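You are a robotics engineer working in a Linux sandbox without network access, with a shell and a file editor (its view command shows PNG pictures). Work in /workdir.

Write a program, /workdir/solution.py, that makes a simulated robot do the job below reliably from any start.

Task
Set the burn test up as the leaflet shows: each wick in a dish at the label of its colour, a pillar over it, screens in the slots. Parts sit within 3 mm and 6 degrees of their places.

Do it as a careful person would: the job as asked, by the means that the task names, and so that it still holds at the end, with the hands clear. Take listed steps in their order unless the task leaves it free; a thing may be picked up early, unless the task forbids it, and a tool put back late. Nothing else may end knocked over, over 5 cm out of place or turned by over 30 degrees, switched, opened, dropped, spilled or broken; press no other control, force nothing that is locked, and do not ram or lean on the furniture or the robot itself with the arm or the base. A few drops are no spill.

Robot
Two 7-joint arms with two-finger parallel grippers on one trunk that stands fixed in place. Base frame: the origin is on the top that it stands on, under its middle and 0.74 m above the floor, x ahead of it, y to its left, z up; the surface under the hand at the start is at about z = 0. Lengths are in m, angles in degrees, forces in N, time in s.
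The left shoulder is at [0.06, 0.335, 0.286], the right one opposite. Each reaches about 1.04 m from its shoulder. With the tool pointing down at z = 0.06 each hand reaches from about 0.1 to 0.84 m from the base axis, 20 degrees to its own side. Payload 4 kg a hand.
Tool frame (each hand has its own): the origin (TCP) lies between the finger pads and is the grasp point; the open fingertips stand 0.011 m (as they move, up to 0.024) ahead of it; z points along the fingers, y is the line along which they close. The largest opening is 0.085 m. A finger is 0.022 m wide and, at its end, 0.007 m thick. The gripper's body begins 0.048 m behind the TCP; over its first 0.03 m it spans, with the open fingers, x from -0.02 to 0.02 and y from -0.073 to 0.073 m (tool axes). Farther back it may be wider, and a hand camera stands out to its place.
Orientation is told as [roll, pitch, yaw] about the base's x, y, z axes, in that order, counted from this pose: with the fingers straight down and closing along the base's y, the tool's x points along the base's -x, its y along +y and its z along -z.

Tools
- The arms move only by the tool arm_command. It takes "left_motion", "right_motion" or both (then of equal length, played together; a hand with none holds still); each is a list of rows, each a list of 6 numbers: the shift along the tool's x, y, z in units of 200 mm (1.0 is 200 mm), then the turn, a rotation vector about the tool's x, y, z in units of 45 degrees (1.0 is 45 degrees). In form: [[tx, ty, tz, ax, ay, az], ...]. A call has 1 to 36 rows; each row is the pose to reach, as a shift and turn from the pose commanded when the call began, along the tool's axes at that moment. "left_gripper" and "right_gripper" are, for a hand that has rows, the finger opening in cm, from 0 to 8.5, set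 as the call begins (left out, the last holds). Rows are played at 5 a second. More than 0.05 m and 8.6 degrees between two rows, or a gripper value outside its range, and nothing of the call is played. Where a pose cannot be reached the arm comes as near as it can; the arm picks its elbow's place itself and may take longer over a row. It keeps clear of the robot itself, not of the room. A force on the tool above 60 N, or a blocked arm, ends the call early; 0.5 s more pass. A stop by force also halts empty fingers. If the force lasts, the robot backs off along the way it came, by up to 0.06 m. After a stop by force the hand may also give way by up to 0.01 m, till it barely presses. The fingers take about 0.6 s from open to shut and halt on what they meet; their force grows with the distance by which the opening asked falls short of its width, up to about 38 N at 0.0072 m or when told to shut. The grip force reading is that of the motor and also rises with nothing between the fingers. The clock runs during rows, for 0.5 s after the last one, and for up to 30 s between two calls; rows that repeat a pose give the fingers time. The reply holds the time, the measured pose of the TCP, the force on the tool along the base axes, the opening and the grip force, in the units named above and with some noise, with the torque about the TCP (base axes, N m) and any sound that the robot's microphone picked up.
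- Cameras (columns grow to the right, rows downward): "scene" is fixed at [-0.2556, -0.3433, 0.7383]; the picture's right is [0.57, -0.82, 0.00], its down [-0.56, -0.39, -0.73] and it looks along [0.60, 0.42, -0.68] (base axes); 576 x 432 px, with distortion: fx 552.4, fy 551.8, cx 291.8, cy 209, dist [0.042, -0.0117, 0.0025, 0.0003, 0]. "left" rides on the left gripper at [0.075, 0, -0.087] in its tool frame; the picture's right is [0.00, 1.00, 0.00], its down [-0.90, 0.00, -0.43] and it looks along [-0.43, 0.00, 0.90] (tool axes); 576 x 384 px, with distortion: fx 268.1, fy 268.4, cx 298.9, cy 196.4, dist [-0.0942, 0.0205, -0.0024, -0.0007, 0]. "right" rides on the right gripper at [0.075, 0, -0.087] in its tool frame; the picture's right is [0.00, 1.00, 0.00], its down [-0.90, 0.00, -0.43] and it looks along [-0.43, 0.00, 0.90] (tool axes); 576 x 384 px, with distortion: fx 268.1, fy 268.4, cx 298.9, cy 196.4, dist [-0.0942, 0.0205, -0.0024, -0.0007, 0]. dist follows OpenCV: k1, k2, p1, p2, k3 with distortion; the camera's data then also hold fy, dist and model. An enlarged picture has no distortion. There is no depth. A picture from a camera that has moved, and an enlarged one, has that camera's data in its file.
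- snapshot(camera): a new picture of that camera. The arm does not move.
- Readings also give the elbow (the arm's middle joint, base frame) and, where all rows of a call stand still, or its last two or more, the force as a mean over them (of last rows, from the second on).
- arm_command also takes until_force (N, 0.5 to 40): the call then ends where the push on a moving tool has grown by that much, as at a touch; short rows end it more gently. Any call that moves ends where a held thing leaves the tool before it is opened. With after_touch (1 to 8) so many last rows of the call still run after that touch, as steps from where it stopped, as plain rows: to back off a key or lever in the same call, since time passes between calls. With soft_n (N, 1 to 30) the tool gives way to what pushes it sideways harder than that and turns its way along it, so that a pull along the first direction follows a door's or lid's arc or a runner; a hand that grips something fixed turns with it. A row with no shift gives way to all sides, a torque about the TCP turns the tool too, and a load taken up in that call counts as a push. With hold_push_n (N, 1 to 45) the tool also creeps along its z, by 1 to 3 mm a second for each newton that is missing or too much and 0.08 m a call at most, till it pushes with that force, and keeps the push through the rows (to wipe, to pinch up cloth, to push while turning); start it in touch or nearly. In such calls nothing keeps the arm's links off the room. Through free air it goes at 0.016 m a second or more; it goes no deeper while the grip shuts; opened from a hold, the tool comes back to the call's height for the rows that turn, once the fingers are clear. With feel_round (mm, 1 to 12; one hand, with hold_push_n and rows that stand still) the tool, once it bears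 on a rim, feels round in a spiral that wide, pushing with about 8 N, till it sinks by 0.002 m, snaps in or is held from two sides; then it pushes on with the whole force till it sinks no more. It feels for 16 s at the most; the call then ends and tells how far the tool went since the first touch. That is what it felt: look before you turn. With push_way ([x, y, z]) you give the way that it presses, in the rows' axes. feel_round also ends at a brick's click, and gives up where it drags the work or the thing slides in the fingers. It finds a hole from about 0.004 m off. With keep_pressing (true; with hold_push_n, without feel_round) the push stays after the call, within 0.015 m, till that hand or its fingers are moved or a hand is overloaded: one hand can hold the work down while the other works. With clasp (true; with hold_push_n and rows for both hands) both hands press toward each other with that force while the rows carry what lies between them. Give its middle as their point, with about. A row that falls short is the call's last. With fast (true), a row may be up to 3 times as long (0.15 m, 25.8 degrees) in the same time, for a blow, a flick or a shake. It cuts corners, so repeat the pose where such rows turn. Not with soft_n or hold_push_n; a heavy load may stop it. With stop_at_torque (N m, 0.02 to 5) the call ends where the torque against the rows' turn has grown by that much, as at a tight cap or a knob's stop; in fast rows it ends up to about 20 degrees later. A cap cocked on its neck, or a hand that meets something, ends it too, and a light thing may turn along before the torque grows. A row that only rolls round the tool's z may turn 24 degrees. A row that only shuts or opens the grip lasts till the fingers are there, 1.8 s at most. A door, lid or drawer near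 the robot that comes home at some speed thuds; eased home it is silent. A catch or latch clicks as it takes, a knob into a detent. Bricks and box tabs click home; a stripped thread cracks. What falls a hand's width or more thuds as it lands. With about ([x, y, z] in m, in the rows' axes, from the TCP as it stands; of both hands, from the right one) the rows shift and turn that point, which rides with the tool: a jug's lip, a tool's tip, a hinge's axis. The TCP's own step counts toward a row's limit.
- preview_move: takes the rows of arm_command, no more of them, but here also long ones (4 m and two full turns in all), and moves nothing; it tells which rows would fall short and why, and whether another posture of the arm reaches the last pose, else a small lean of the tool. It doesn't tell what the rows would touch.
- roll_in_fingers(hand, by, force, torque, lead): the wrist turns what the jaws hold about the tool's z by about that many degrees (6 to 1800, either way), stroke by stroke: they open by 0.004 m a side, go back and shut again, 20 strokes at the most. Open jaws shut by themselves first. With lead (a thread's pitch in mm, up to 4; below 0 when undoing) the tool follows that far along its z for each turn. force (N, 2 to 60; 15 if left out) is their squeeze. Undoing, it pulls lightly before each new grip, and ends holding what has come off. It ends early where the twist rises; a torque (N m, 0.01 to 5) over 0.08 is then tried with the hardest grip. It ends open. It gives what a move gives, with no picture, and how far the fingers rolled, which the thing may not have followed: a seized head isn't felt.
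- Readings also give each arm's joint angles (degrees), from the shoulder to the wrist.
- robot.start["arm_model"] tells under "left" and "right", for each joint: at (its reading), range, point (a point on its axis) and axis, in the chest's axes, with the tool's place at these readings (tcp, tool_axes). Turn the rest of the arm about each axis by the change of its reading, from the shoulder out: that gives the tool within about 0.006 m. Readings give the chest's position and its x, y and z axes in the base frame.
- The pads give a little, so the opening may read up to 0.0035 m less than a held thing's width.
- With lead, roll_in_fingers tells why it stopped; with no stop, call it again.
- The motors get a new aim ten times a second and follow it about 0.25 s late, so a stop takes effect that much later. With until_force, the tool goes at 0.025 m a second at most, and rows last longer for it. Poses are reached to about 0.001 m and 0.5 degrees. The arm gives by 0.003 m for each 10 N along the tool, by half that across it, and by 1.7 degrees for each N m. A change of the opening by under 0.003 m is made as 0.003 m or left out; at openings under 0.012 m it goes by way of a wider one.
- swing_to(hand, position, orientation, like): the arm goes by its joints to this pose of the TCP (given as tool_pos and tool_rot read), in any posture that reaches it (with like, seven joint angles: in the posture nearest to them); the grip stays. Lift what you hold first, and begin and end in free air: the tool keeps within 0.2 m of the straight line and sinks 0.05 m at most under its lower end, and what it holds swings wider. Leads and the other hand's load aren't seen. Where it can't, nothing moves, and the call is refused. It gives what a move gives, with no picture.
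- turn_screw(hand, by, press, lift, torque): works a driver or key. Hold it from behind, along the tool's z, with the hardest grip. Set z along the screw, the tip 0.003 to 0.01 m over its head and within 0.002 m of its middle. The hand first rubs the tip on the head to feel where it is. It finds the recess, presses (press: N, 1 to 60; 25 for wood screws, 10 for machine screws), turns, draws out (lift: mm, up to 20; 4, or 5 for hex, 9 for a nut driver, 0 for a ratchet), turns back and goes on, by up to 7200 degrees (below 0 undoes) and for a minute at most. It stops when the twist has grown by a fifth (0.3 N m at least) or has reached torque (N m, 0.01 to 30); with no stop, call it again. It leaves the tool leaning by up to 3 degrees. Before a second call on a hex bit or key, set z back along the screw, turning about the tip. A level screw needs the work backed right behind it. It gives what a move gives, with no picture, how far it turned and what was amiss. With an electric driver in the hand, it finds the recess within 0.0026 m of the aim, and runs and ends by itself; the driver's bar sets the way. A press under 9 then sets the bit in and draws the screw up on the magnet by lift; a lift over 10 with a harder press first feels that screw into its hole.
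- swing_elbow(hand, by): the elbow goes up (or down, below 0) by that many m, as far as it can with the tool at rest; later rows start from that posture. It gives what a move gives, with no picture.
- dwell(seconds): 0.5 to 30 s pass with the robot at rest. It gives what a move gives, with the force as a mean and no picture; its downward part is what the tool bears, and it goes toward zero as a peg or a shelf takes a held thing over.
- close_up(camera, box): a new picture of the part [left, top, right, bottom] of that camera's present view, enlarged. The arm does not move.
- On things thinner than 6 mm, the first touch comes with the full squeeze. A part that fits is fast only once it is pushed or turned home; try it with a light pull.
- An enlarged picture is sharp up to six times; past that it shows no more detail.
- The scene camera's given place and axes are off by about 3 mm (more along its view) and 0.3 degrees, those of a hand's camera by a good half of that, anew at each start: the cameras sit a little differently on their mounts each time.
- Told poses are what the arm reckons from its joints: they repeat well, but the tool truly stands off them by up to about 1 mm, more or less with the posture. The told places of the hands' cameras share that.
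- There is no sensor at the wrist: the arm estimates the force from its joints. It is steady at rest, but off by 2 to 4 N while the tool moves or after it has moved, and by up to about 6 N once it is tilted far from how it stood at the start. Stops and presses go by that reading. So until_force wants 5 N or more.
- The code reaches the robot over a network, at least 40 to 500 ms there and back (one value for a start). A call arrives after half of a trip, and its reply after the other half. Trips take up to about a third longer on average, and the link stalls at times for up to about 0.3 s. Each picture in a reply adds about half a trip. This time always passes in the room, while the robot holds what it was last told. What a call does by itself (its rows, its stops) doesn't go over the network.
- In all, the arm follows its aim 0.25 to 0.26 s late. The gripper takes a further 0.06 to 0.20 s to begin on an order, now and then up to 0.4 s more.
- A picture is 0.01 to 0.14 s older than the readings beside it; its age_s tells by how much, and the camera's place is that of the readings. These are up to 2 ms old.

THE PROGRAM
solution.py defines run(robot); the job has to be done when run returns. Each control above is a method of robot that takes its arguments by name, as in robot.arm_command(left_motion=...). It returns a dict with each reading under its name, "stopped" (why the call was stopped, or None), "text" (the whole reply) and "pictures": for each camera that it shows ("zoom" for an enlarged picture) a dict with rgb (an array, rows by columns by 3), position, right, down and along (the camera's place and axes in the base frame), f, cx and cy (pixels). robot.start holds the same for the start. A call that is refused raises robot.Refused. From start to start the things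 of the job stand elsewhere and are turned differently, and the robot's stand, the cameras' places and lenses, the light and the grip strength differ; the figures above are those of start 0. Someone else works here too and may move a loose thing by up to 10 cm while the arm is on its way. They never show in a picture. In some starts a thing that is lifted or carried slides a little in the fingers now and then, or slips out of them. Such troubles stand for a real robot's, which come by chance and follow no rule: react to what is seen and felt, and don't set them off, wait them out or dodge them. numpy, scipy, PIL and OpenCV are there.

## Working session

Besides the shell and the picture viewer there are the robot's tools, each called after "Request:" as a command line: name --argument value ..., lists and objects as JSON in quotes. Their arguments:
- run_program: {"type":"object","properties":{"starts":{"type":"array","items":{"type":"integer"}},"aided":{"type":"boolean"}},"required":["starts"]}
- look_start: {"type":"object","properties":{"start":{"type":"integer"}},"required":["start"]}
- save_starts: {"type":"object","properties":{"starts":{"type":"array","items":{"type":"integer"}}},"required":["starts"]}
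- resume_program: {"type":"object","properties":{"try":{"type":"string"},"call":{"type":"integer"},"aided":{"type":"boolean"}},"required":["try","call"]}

Start 0 reads:
clock: 0.0
left_tool_pos: [0.4278, 0.1688, 0.3048]
left_tool_rot: [0.0, 0.0, 0.0]
left_contact_force: [0.0, 0.0, 0.0]
left_torque: [0.0, 0.0, 0.0]
left_finger_gap: 0.0851
left_grip_force: 0.0
left_joint angles: [-2.4, 16.5, -34.3, 90.5, 9.5, 75.9, 146.8]
left_elbow: [0.1758, 0.3411, 0.69]
right_tool_pos: [0.4161, -0.1956, 0.3478]
right_tool_rot: [0.0, 0.0, 0.1]
right_contact_force: [0.0, 0.0, 0.0]
right_torque: [0.0, 0.0, 0.0]
right_finger_gap: 0.0851
right_grip_force: 0.0
right_joint angles: [-29.0, 22.1, -71.3, 87.0, 21.0, 85.8, 137.5]
right_elbow: [0.189, -0.4129, 0.6778]
chest position: [-0.0, -0.0, 0.2857]
chest axes: [[1.0, 0.0004, 0.0], [-0.0004, 1.0, 0.0], [0.0, 0.0, 1.0]]
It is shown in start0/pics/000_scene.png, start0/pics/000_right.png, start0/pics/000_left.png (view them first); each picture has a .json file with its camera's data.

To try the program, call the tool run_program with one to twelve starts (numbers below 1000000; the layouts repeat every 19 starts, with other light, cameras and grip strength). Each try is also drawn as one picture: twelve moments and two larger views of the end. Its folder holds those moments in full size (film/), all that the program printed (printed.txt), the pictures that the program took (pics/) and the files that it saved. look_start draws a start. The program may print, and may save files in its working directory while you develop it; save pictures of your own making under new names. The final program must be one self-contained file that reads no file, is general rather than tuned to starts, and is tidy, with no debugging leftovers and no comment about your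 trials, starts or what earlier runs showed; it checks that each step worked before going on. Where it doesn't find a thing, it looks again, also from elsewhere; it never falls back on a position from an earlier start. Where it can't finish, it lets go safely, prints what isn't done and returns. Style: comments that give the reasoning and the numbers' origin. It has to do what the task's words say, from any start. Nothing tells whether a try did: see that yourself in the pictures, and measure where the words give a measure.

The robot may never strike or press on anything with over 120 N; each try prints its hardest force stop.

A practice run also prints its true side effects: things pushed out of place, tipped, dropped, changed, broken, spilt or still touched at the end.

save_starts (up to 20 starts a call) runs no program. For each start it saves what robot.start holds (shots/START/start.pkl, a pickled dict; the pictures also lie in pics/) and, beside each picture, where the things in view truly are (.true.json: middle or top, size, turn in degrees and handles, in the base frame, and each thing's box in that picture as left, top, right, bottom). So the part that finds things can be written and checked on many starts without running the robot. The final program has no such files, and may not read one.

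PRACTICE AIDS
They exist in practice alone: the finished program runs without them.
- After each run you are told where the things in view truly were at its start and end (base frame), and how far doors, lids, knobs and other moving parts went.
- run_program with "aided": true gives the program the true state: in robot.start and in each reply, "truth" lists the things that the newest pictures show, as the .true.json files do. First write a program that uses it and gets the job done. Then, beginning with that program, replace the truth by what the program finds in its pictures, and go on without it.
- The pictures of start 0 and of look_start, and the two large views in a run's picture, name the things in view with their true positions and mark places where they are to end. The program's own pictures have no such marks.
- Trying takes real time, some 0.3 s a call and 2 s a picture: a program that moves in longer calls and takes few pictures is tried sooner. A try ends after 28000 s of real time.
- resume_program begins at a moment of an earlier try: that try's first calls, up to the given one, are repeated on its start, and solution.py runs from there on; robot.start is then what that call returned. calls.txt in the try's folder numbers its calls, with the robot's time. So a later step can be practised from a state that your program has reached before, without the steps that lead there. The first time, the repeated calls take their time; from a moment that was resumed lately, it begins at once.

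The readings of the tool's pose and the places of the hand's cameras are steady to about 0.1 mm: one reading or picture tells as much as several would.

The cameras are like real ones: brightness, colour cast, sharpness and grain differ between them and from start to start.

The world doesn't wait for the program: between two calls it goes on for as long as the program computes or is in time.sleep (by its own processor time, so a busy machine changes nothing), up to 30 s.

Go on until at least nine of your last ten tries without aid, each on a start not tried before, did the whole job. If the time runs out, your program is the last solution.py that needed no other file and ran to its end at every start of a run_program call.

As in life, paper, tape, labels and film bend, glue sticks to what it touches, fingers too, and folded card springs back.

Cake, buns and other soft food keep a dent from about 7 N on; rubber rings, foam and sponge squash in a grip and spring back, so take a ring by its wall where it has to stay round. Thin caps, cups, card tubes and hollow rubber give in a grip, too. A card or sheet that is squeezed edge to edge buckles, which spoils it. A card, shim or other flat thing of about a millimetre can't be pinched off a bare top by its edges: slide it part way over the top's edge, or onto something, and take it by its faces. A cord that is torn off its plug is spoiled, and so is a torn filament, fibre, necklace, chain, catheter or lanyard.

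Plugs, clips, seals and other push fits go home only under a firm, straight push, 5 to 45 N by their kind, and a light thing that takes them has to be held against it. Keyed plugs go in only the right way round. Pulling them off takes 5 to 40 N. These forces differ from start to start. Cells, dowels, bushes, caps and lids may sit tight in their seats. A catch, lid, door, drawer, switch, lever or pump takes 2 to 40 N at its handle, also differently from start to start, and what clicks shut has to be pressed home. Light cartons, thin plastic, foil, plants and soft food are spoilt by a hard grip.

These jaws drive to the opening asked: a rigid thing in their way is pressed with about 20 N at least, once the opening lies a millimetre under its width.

```bash
cd /workdir; ls -laR . | head -50; cat start0/pics/*.json; nproc; free -g; python3 -V; pip list 2>/dev/null | head -50
```

```text
.:
total 16
drwxr-xr-x  4 agent agent 4096 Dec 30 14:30 .
drwxr-xr-x 22 root  root  4096 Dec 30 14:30 ..
drwxr-xr-x  2 agent agent 4096 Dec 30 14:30 pics
drwxr-xr-x  3 agent agent 4096 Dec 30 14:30 start0

./pics:
total 8
drwxr-xr-x 2 agent agent 4096 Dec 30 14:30 .
drwxr-xr-x 4 agent agent 4096 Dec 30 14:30 ..

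./start0:
total 12
drwxr-xr-x 3 agent agent 4096 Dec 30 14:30 .
drwxr-xr-x 4 agent agent 4096 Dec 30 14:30 ..
drwxr-xr-x 2 agent agent 4096 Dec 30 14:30 pics

./start0/pics:
total 1008
drwxr-xr-x 2 agent agent   4096 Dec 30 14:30 .
drwxr-xr-x 3 agent agent   4096 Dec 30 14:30 ..
-rw-r--r-- 1 agent agent    273 Jan  1  1970 000_left.json
-rw-r--r-- 1 agent agent 353338 Jan  1  1970 000_left.png
-rw-r--r-- 1 agent agent    275 Jan  1  1970 000_right.json
-rw-r--r-- 1 agent agent 279698 Jan  1  1970 000_right.png
-rw-r--r-- 1 agent agent    275 Jan  1  1970 000_scene.json
-rw-r--r-- 1 agent agent 371309 Jan  1  1970 000_scene.png
{"position": [0.3528, 0.1692, 0.3926], "right": [-0.0003, 1.0, 0.0002], "down": [0.902, 0.0003, 0.4317], "along": [0.4317, 0.0004, -0.902], "f": 268.1, "cx": 298.9, "cy": 196.4, "fy": 268.4, "dist": [-0.0942, 0.0205, -0.0024, -0.0007, 0], "model": "radial", "age_s": 0.091}{"position": [0.3412, -0.1959, 0.4356], "right": [-0.0007, 1.0, 0.0007], "down": [0.9019, 0.0003, 0.4319], "along": [0.4319, 0.001, -0.9019], "f": 268.1, "cx": 298.9, "cy": 196.4, "fy": 268.4, "dist": [-0.0942, 0.0205, -0.0024, -0.0007, 0], "model": "radial", "age_s": 0.094}{"position": [-0.2556, -0.3433, 0.7383], "right": [0.5733, -0.8194, 0.0], "down": [-0.5591, -0.3912, -0.731], "along": [0.599, 0.4191, -0.6824], "f": 552.4, "cx": 291.8, "cy": 209.0, "fy": 551.8, "dist": [0.042, -0.0117, 0.0025, 0.0003, 0], "model": "radial", "age_s": 0.108}2
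               total        used        free      shared  buff/cache   available
Mem:               3           0           3           0           0           3
Swap:              0           0           0
Python 3.13.15
```

View /workdir/start0/pics/000_scene.png

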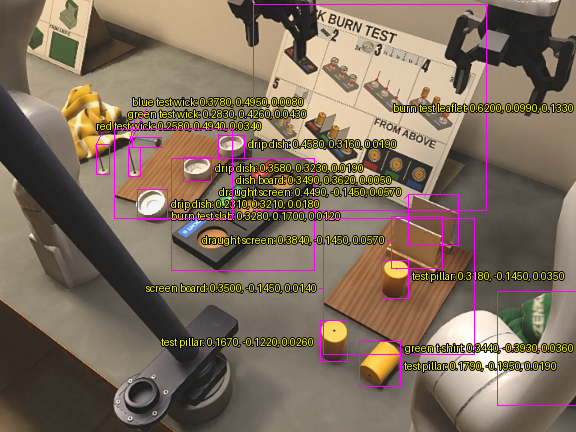

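View /workdir/start0/pics/000_right.png

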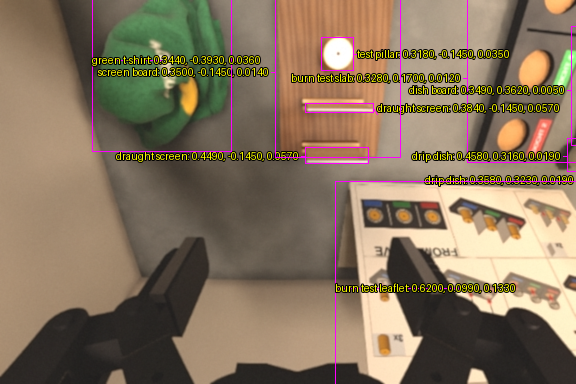

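View /workdir/start0/pics/000_left.png

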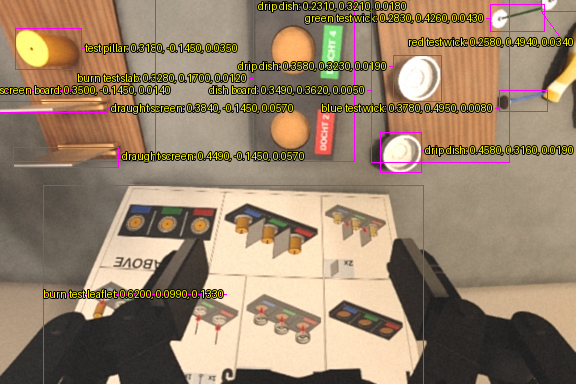

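Request:
save_starts --starts '[0,1,2,3,4,5,6,7,8,9,10,11,12,13,14,15,16,17,18]'

```text
shots/0: start.pkl, pics/000_scene.true.json, pics/000_right.true.json, pics/000_left.true.json
shots/1: start.pkl, pics/000_scene.true.json, pics/000_right.true.json, pics/000_left.true.json
shots/2: start.pkl, pics/000_scene.true.json, pics/000_right.true.json, pics/000_left.true.json
shots/3: start.pkl, pics/000_scene.true.json, pics/000_right.true.json, pics/000_left.true.json
shots/4: start.pkl, pics/000_scene.true.json, pics/000_right.true.json, pics/000_left.true.json
shots/5: start.pkl, pics/000_scene.true.json, pics/000_right.true.json, pics/000_left.true.json
shots/6: start.pkl, pics/000_scene.true.json, pics/000_right.true.json, pics/000_left.true.json
shots/7: start.pkl, pics/000_scene.true.json, pics/000_right.true.json, pics/000_left.true.json
shots/8: start.pkl, pics/000_scene.true.json, pics/000_right.true.json, pics/000_left.true.json
shots/9: start.pkl, pics/000_scene.true.json, pics/000_right.true.json, pics/000_left.true.json
shots/10: start.pkl, pics/000_scene.true.json, pics/000_right.true.json, pics/000_left.true.json
shots/11: start.pkl, pics/000_scene.true.json, pics/000_right.true.json, pics/000_left.true.json
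shots/12: start.pkl, pics/000_scene.true.json, pics/000_right.true.json, pics/000_left.true.json
shots/13: start.pkl, pics/000_scene.true.json, pics/000_right.true.json, pics/000_left.true.json
shots/14: start.pkl, pics/000_scene.true.json, pics/000_right.true.json, pics/000_left.true.json
shots/15: start.pkl, pics/000_scene.true.json, pics/000_right.true.json, pics/000_left.true.json
shots/16: start.pkl, pics/000_scene.true.json, pics/000_right.true.json, pics/000_left.true.json
shots/17: start.pkl, pics/000_scene.true.json, pics/000_right.true.json, pics/000_left.true.json
shots/18: start.pkl, pics/000_scene.true.json, pics/000_right.true.json, pics/000_left.true.json
```

```bash
cd /workdir; python3 -c "
import numpy, scipy, PIL, cv2; print(numpy.__version__, scipy.__version__, PIL.__version__, cv2.__version__)"; python3 -c "import matplotlib; print(matplotlib.__version__)"; python3 -c "import sklearn"; python3 -c "import torch"; python3 -c "import numba"; which gcc g++ cc; ls shots shots/0 shots/0/pics
```

```text
2.3.5 1.16.1 12.3.0 4.12.0
shots:
0
1
10
11
12
13
14
15
16
17
18
2
3
4
5
6
7
8
9

shots/0:
pics
start.pkl

shots/0/pics:
000_left.json
000_left.png
000_left.true.json
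000_right.json
000_right.png
000_right.true.json
000_scene.json
000_scene.png
000_scene.true.jsonTraceback (most recent call last):
  File "<string>", line 1, in <module>
    import matplotlib; print(matplotlib.__version__)
    ^^^^^^^^^^^^^^^^^
ModuleNotFoundError: No module named 'matplotlib'
Traceback (most recent call last):
  File "<string>", line 1, in <module>
    import sklearn
ModuleNotFoundError: No module named 'sklearn'
Traceback (most recent call last):
  File "<string>", line 1, in <module>
    import torch
ModuleNotFoundError: No module named 'torch'
Traceback (most recent call last):
  File "<string>", line 1, in <module>
    import numba
ModuleNotFoundError: No module named 'numba'
which: no gcc in (/usr/local/sbin:/usr/local/bin:/usr/sbin:/usr/bin:/sbin:/bin)
which: no g++ in (/usr/local/sbin:/usr/local/bin:/usr/sbin:/usr/bin:/sbin:/bin)
which: no cc in (/usr/local/sbin:/usr/local/bin:/usr/sbin:/usr/bin:/sbin:/bin)
```

```bash
cd /workdir; cat shots/0/pics/000_scene.true.json; echo; python3 -c "
import pickle
d=pickle.load(open('shots/0/start.pkl','rb'))
for k,v in d.items():
    if k=='pictures':
        for c,p in v.items(): print(c,{a:(b.shape if hasattr(b,'shape') and b.size>10 else b) for a,b in p.items()})
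    else: print(k,v)
"
mkdir -p view; python3 -c "
from PIL import Image
for g in range(5):
    im=Image.new('RGB',(1728,1296//3*2*1)) 
    im=Image.new('RGB',(1728,1296))
    for i in range(4):
        s=g*4+i
        if s>18: break
        a=Image.open(f'shots/{s}/pics/000_scene.png').resize((864,648),Image.LANCZOS)
        im.paste(a,((i%2)*864,(i//2)*648))
    im.save(f'view/scenes{g}.png')
"
```

```text
{"time_s": 0.0, "things": [{"name": "burn test slab", "centre": [0.328, 0.17, 0.012], "size": [0.28, 0.11, 0.024], "yaw": 177.0, "tilt": 0, "foot_top_z": [0.0, 0.024], "box": [171, 158, 314, 270]}, {"name": "drip dish", "centre": [0.231, 0.321, 0.018], "size": [0.054, 0.054, 0.02], "yaw": 84.0, "tilt": 20, "foot_top_z": [-0.003, 0.039], "box": [137, 189, 167, 219]}, {"name": "red test wick", "centre": [0.258, 0.494, 0.034], "size": [0.02, 0.02, 0.068], "yaw": -123.0, "tilt": 0, "foot_top_z": [0.0, 0.068], "box": [96, 144, 109, 174]}, {"name": "test pillar", "centre": [0.167, -0.122, 0.026], "size": [0.038, 0.038, 0.052], "yaw": 101.0, "tilt": 0, "foot_top_z": [0.0, 0.052], "box": [320, 320, 347, 361]}, {"name": "drip dish", "centre": [0.358, 0.323, 0.019], "size": [0.054, 0.054, 0.02], "yaw": -77.0, "tilt": 0, "foot_top_z": [0.009, 0.029], "box": [183, 157, 211, 181]}, {"name": "green test wick", "centre": [0.283, 0.426, 0.043], "size": [0.02, 0.02, 0.068], "yaw": 118.0, "tilt": 0, "foot_top_z": [0.009, 0.077], "box": [128, 147, 140, 176]}, {"name": "test pillar", "centre": [0.179, -0.195, 0.019], "size": [0.038, 0.038, 0.052], "yaw": 84.0, "tilt": 90, "foot_top_z": [-0.008, 0.045], "box": [359, 341, 400, 386]}, {"name": "drip dish", "centre": [0.458, 0.316, 0.019], "size": [0.054, 0.054, 0.02], "yaw": 89.0, "tilt": 0, "foot_top_z": [0.009, 0.029], "box": [218, 135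, 244, 158]}, {"name": "blue test wick", "centre": [0.378, 0.495, 0.008], "size": [0.02, 0.02, 0.068], "yaw": 17.0, "tilt": 93, "foot_top_z": [-0.008, 0.024], "box": [132, 137, 161, 147]}, {"name": "test pillar", "centre": [0.318, -0.145, 0.035], "size": [0.038, 0.038, 0.052], "yaw": -90.0, "tilt": 0, "foot_top_z": [0.009, 0.061], "box": [381, 260, 408, 298]}, {"name": "draught screen", "centre": [0.384, -0.145, 0.057], "size": [0.08, 0.003, 0.095], "yaw": -90.0, "tilt": 2, "foot_top_z": [0.009, 0.104], "box": [391, 216, 442, 268]}, {"name": "draught screen", "centre": [0.449, -0.145, 0.057], "size": [0.08, 0.003, 0.095], "yaw": -90.0, "tilt": 2, "foot_top_z": [0.009, 0.104], "box": [408, 194, 458, 245]}, {"name": "burn test leaflet", "centre": [0.62, 0.099, 0.133], "size": [0.42, 0.193, 0.265], "yaw": -92.0, "tilt": 0, "foot_top_z": [0.0, 0.265], "box": [253, 4, 486, 210]}, {"name": "screen board", "centre": [0.35, -0.145, 0.014], "size": [0.16, 0.24, 0.027], "yaw": -90.0, "tilt": 0, "foot_top_z": [0.0, 0.027], "box": [323, 218, 474, 354]}, {"name": "dish board", "centre": [0.349, 0.362, 0.005], "size": [0.16, 0.24, 0.009], "yaw": -77.0, "tilt": 0, "foot_top_z": [0.0, 0.009], "box": [114, 129, 232, 218]}, {"name": "green t-shirt", "centre": [0.344, -0.393, 0.036], "corners": [[0.236, -0.326, 0.002], [0.312, -0.488, 0.008], [0.456, -0.451, 0.001], [0.383, -0.31, 0.01]], "top_z": 0.132, "own_corners": [[0.264, -0.39, 0.003], [0.34, -0.371, 0.002], [0.362, -0.493, 0.001], [0.285, -0.322, 0.003]], "lies_open": 0.18, "neck": [0.438, -0.446, 0.002], "box": [497, 291, 591, 405]}]}
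stopped None
text clock: 0.0
left_tool_pos: [0.4278, 0.1688, 0.3048]
left_tool_rot: [0.0, 0.0, 0.0]
left_contact_force: [0.0, 0.0, 0.0]
left_torque: [0.0, 0.0, 0.0]
left_finger_gap: 0.0851
left_grip_force: 0.0
left_joint angles: [-2.4, 16.5, -34.3, 90.5, 9.5, 75.9, 146.8]
left_elbow: [0.1758, 0.3411, 0.69]
right_tool_pos: [0.4161, -0.1956, 0.3478]
right_tool_rot: [0.0, 0.0, 0.1]
right_contact_force: [0.0, 0.0, 0.0]
right_torque: [0.0, 0.0, 0.0]
right_finger_gap: 0.0851
right_grip_force: 0.0
right_joint angles: [-29.0, 22.1, -71.3, 87.0, 21.0, 85.8, 137.5]
right_elbow: [0.189, -0.4129, 0.6778]
chest position: [-0.0, -0.0, 0.2857]
chest axes: [[1.0, 0.0004, 0.0], [-0.0004, 1.0, 0.0], [0.0, 0.0, 1.0]]
clock 0.0
left_tool_pos [0.4278, 0.1688, 0.3048]
left_tool_rot [0.0, 0.0, 0.0]
left_contact_force [0.0, 0.0, 0.0]
left_torque [0.0, 0.0, 0.0]
left_finger_gap 0.0851
left_grip_force 0.0
left_joint angles [-2.4, 16.5, -34.3, 90.5, 9.5, 75.9, 146.8]
left_elbow [0.1758, 0.3411, 0.69]
right_tool_pos [0.4161, -0.1956, 0.3478]
right_tool_rot [0.0, 0.0, 0.1]
right_contact_force [0.0, 0.0, 0.0]
right_torque [0.0, 0.0, 0.0]
right_finger_gap 0.0851
right_grip_force 0.0
right_joint angles [-29.0, 22.1, -71.3, 87.0, 21.0, 85.8, 137.5]
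right_elbow [0.189, -0.4129, 0.6778]
chest position [-0.0, -0.0, 0.2857]
chest axes [[1.0, 0.0004, 0.0], [-0.0004, 1.0, 0.0], [0.0, 0.0, 1.0]]
scene {'position': array([-0.2556, -0.3433,  0.7383]), 'right': array([ 0.5733, -0.8194,  0.    ]), 'down': array([-0.5591, -0.3912, -0.731 ]), 'along': array([ 0.599 ,  0.4191, -0.6824]), 'f': 552.4, 'cx': 291.8, 'cy': 209.0, 'fy': 551.8, 'dist': array([ 0.042 , -0.0117,  0.0025,  0.0003,  0.    ]), 'model': 'radial', 'age_s': 0.108, 'rgb': (432, 576, 3)}
right {'position': array([ 0.3412, -0.1959,  0.4356]), 'right': array([-7.e-04,  1.e+00,  7.e-04]), 'down': array([9.019e-01, 3.000e-04, 4.319e-01]), 'along': array([ 0.4319,  0.001 , -0.9019]), 'f': 268.1, 'cx': 298.9, 'cy': 196.4, 'fy': 268.4, 'dist': array([-0.0942,  0.0205, -0.0024, -0.0007,  0.    ]), 'model': 'radial', 'age_s': 0.094, 'rgb': (384, 576, 3)}
left {'position': array([0.3528, 0.1692, 0.3926]), 'right': array([-3.e-04,  1.e+00,  2.e-04]), 'down': array([9.020e-01, 3.000e-04, 4.317e-01]), 'along': array([ 4.317e-01,  4.000e-04, -9.020e-01]), 'f': 268.1, 'cx': 298.9, 'cy': 196.4, 'fy': 268.4, 'dist': array([-0.0942,  0.0205, -0.0024, -0.0007,  0.    ]), 'model': 'radial', 'age_s': 0.091, 'rgb': (384, 576, 3)}
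arm_model {'left': {'at': [-2.36, 16.55, -34.33, 90.53, 9.55, 75.85, 146.78], 'range': [[-175.0, 175.0], [-126.0, 126.0], [-175.0, 175.0], [2.0, 145.0], [-175.0, 175.0], [-117.0, 117.0], [-175.0, 175.0]], 'point': [[0.06, 0.33, -0.1283], [0.0598, 0.3354, 0.0], [0.1194, 0.3442, 0.2017], [0.176, 0.3413, 0.4044], [0.3419, 0.2252, 0.3545], [0.4278, 0.1688, 0.3287], [0.4278, 0.1687, 0.1612]], 'axis': [[0.0, 0.0, -1.0], [-0.0412, 0.9992, 0.0], [0.2846, 0.0117, 0.9586], [0.5061, 0.8474, -0.1606], [0.8115, -0.5309, -0.2441], [0.5476, 0.8368, 0.0002], [0.0004, 0.0, -1.0]], 'slides': [False, False, False, False, False, False, False], 'tcp': [0.4278, 0.1687, 0.0192], 'tool_axes': [[-1.0, -0.0003, -0.0004], [-0.0003, 1.0, 0.0], [0.0004, 0.0, -1.0]]}, 'right': {'at': [-29.03, 22.11, -71.34, 87.04, 20.97, 85.8, 137.49], 'range': [[-175.0, 175.0], [-126.0, 126.0], [-175.0, 175.0], [2.0, 145.0], [-175.0, 175.0], [-117.0, 117.0], [-175.0, 175.0]], 'point': [[0.06, -0.33, -0.1283], [0.0574, -0.3347, 0.0], [0.1235, -0.3787, 0.1949], [0.1889, -0.4126, 0.3921], [0.3381, -0.2676, 0.3793], [0.4159, -0.196, 0.3717], [0.4159, -0.1958, 0.2042]], 'axis': [[0.0, 0.0, 1.0], [0.4852, 0.8744, 0.0], [-0.3291, 0.1826, -0.9265], [-0.6123, 0.7056, 0.3566], [-0.7349, -0.6743, 0.0723], [-0.6761, 0.7368, -0.0003], [-0.0008, -0.0003, 1.0]], 'slides': [False, False, False, False, False, False, False], 'tcp': [0.416, -0.1958, 0.0622], 'tool_axes': [[-1.0, -0.0006, -0.0008], [-0.0006, 1.0, 0.0003], [0.0008, 0.0003, -1.0]]}}
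```

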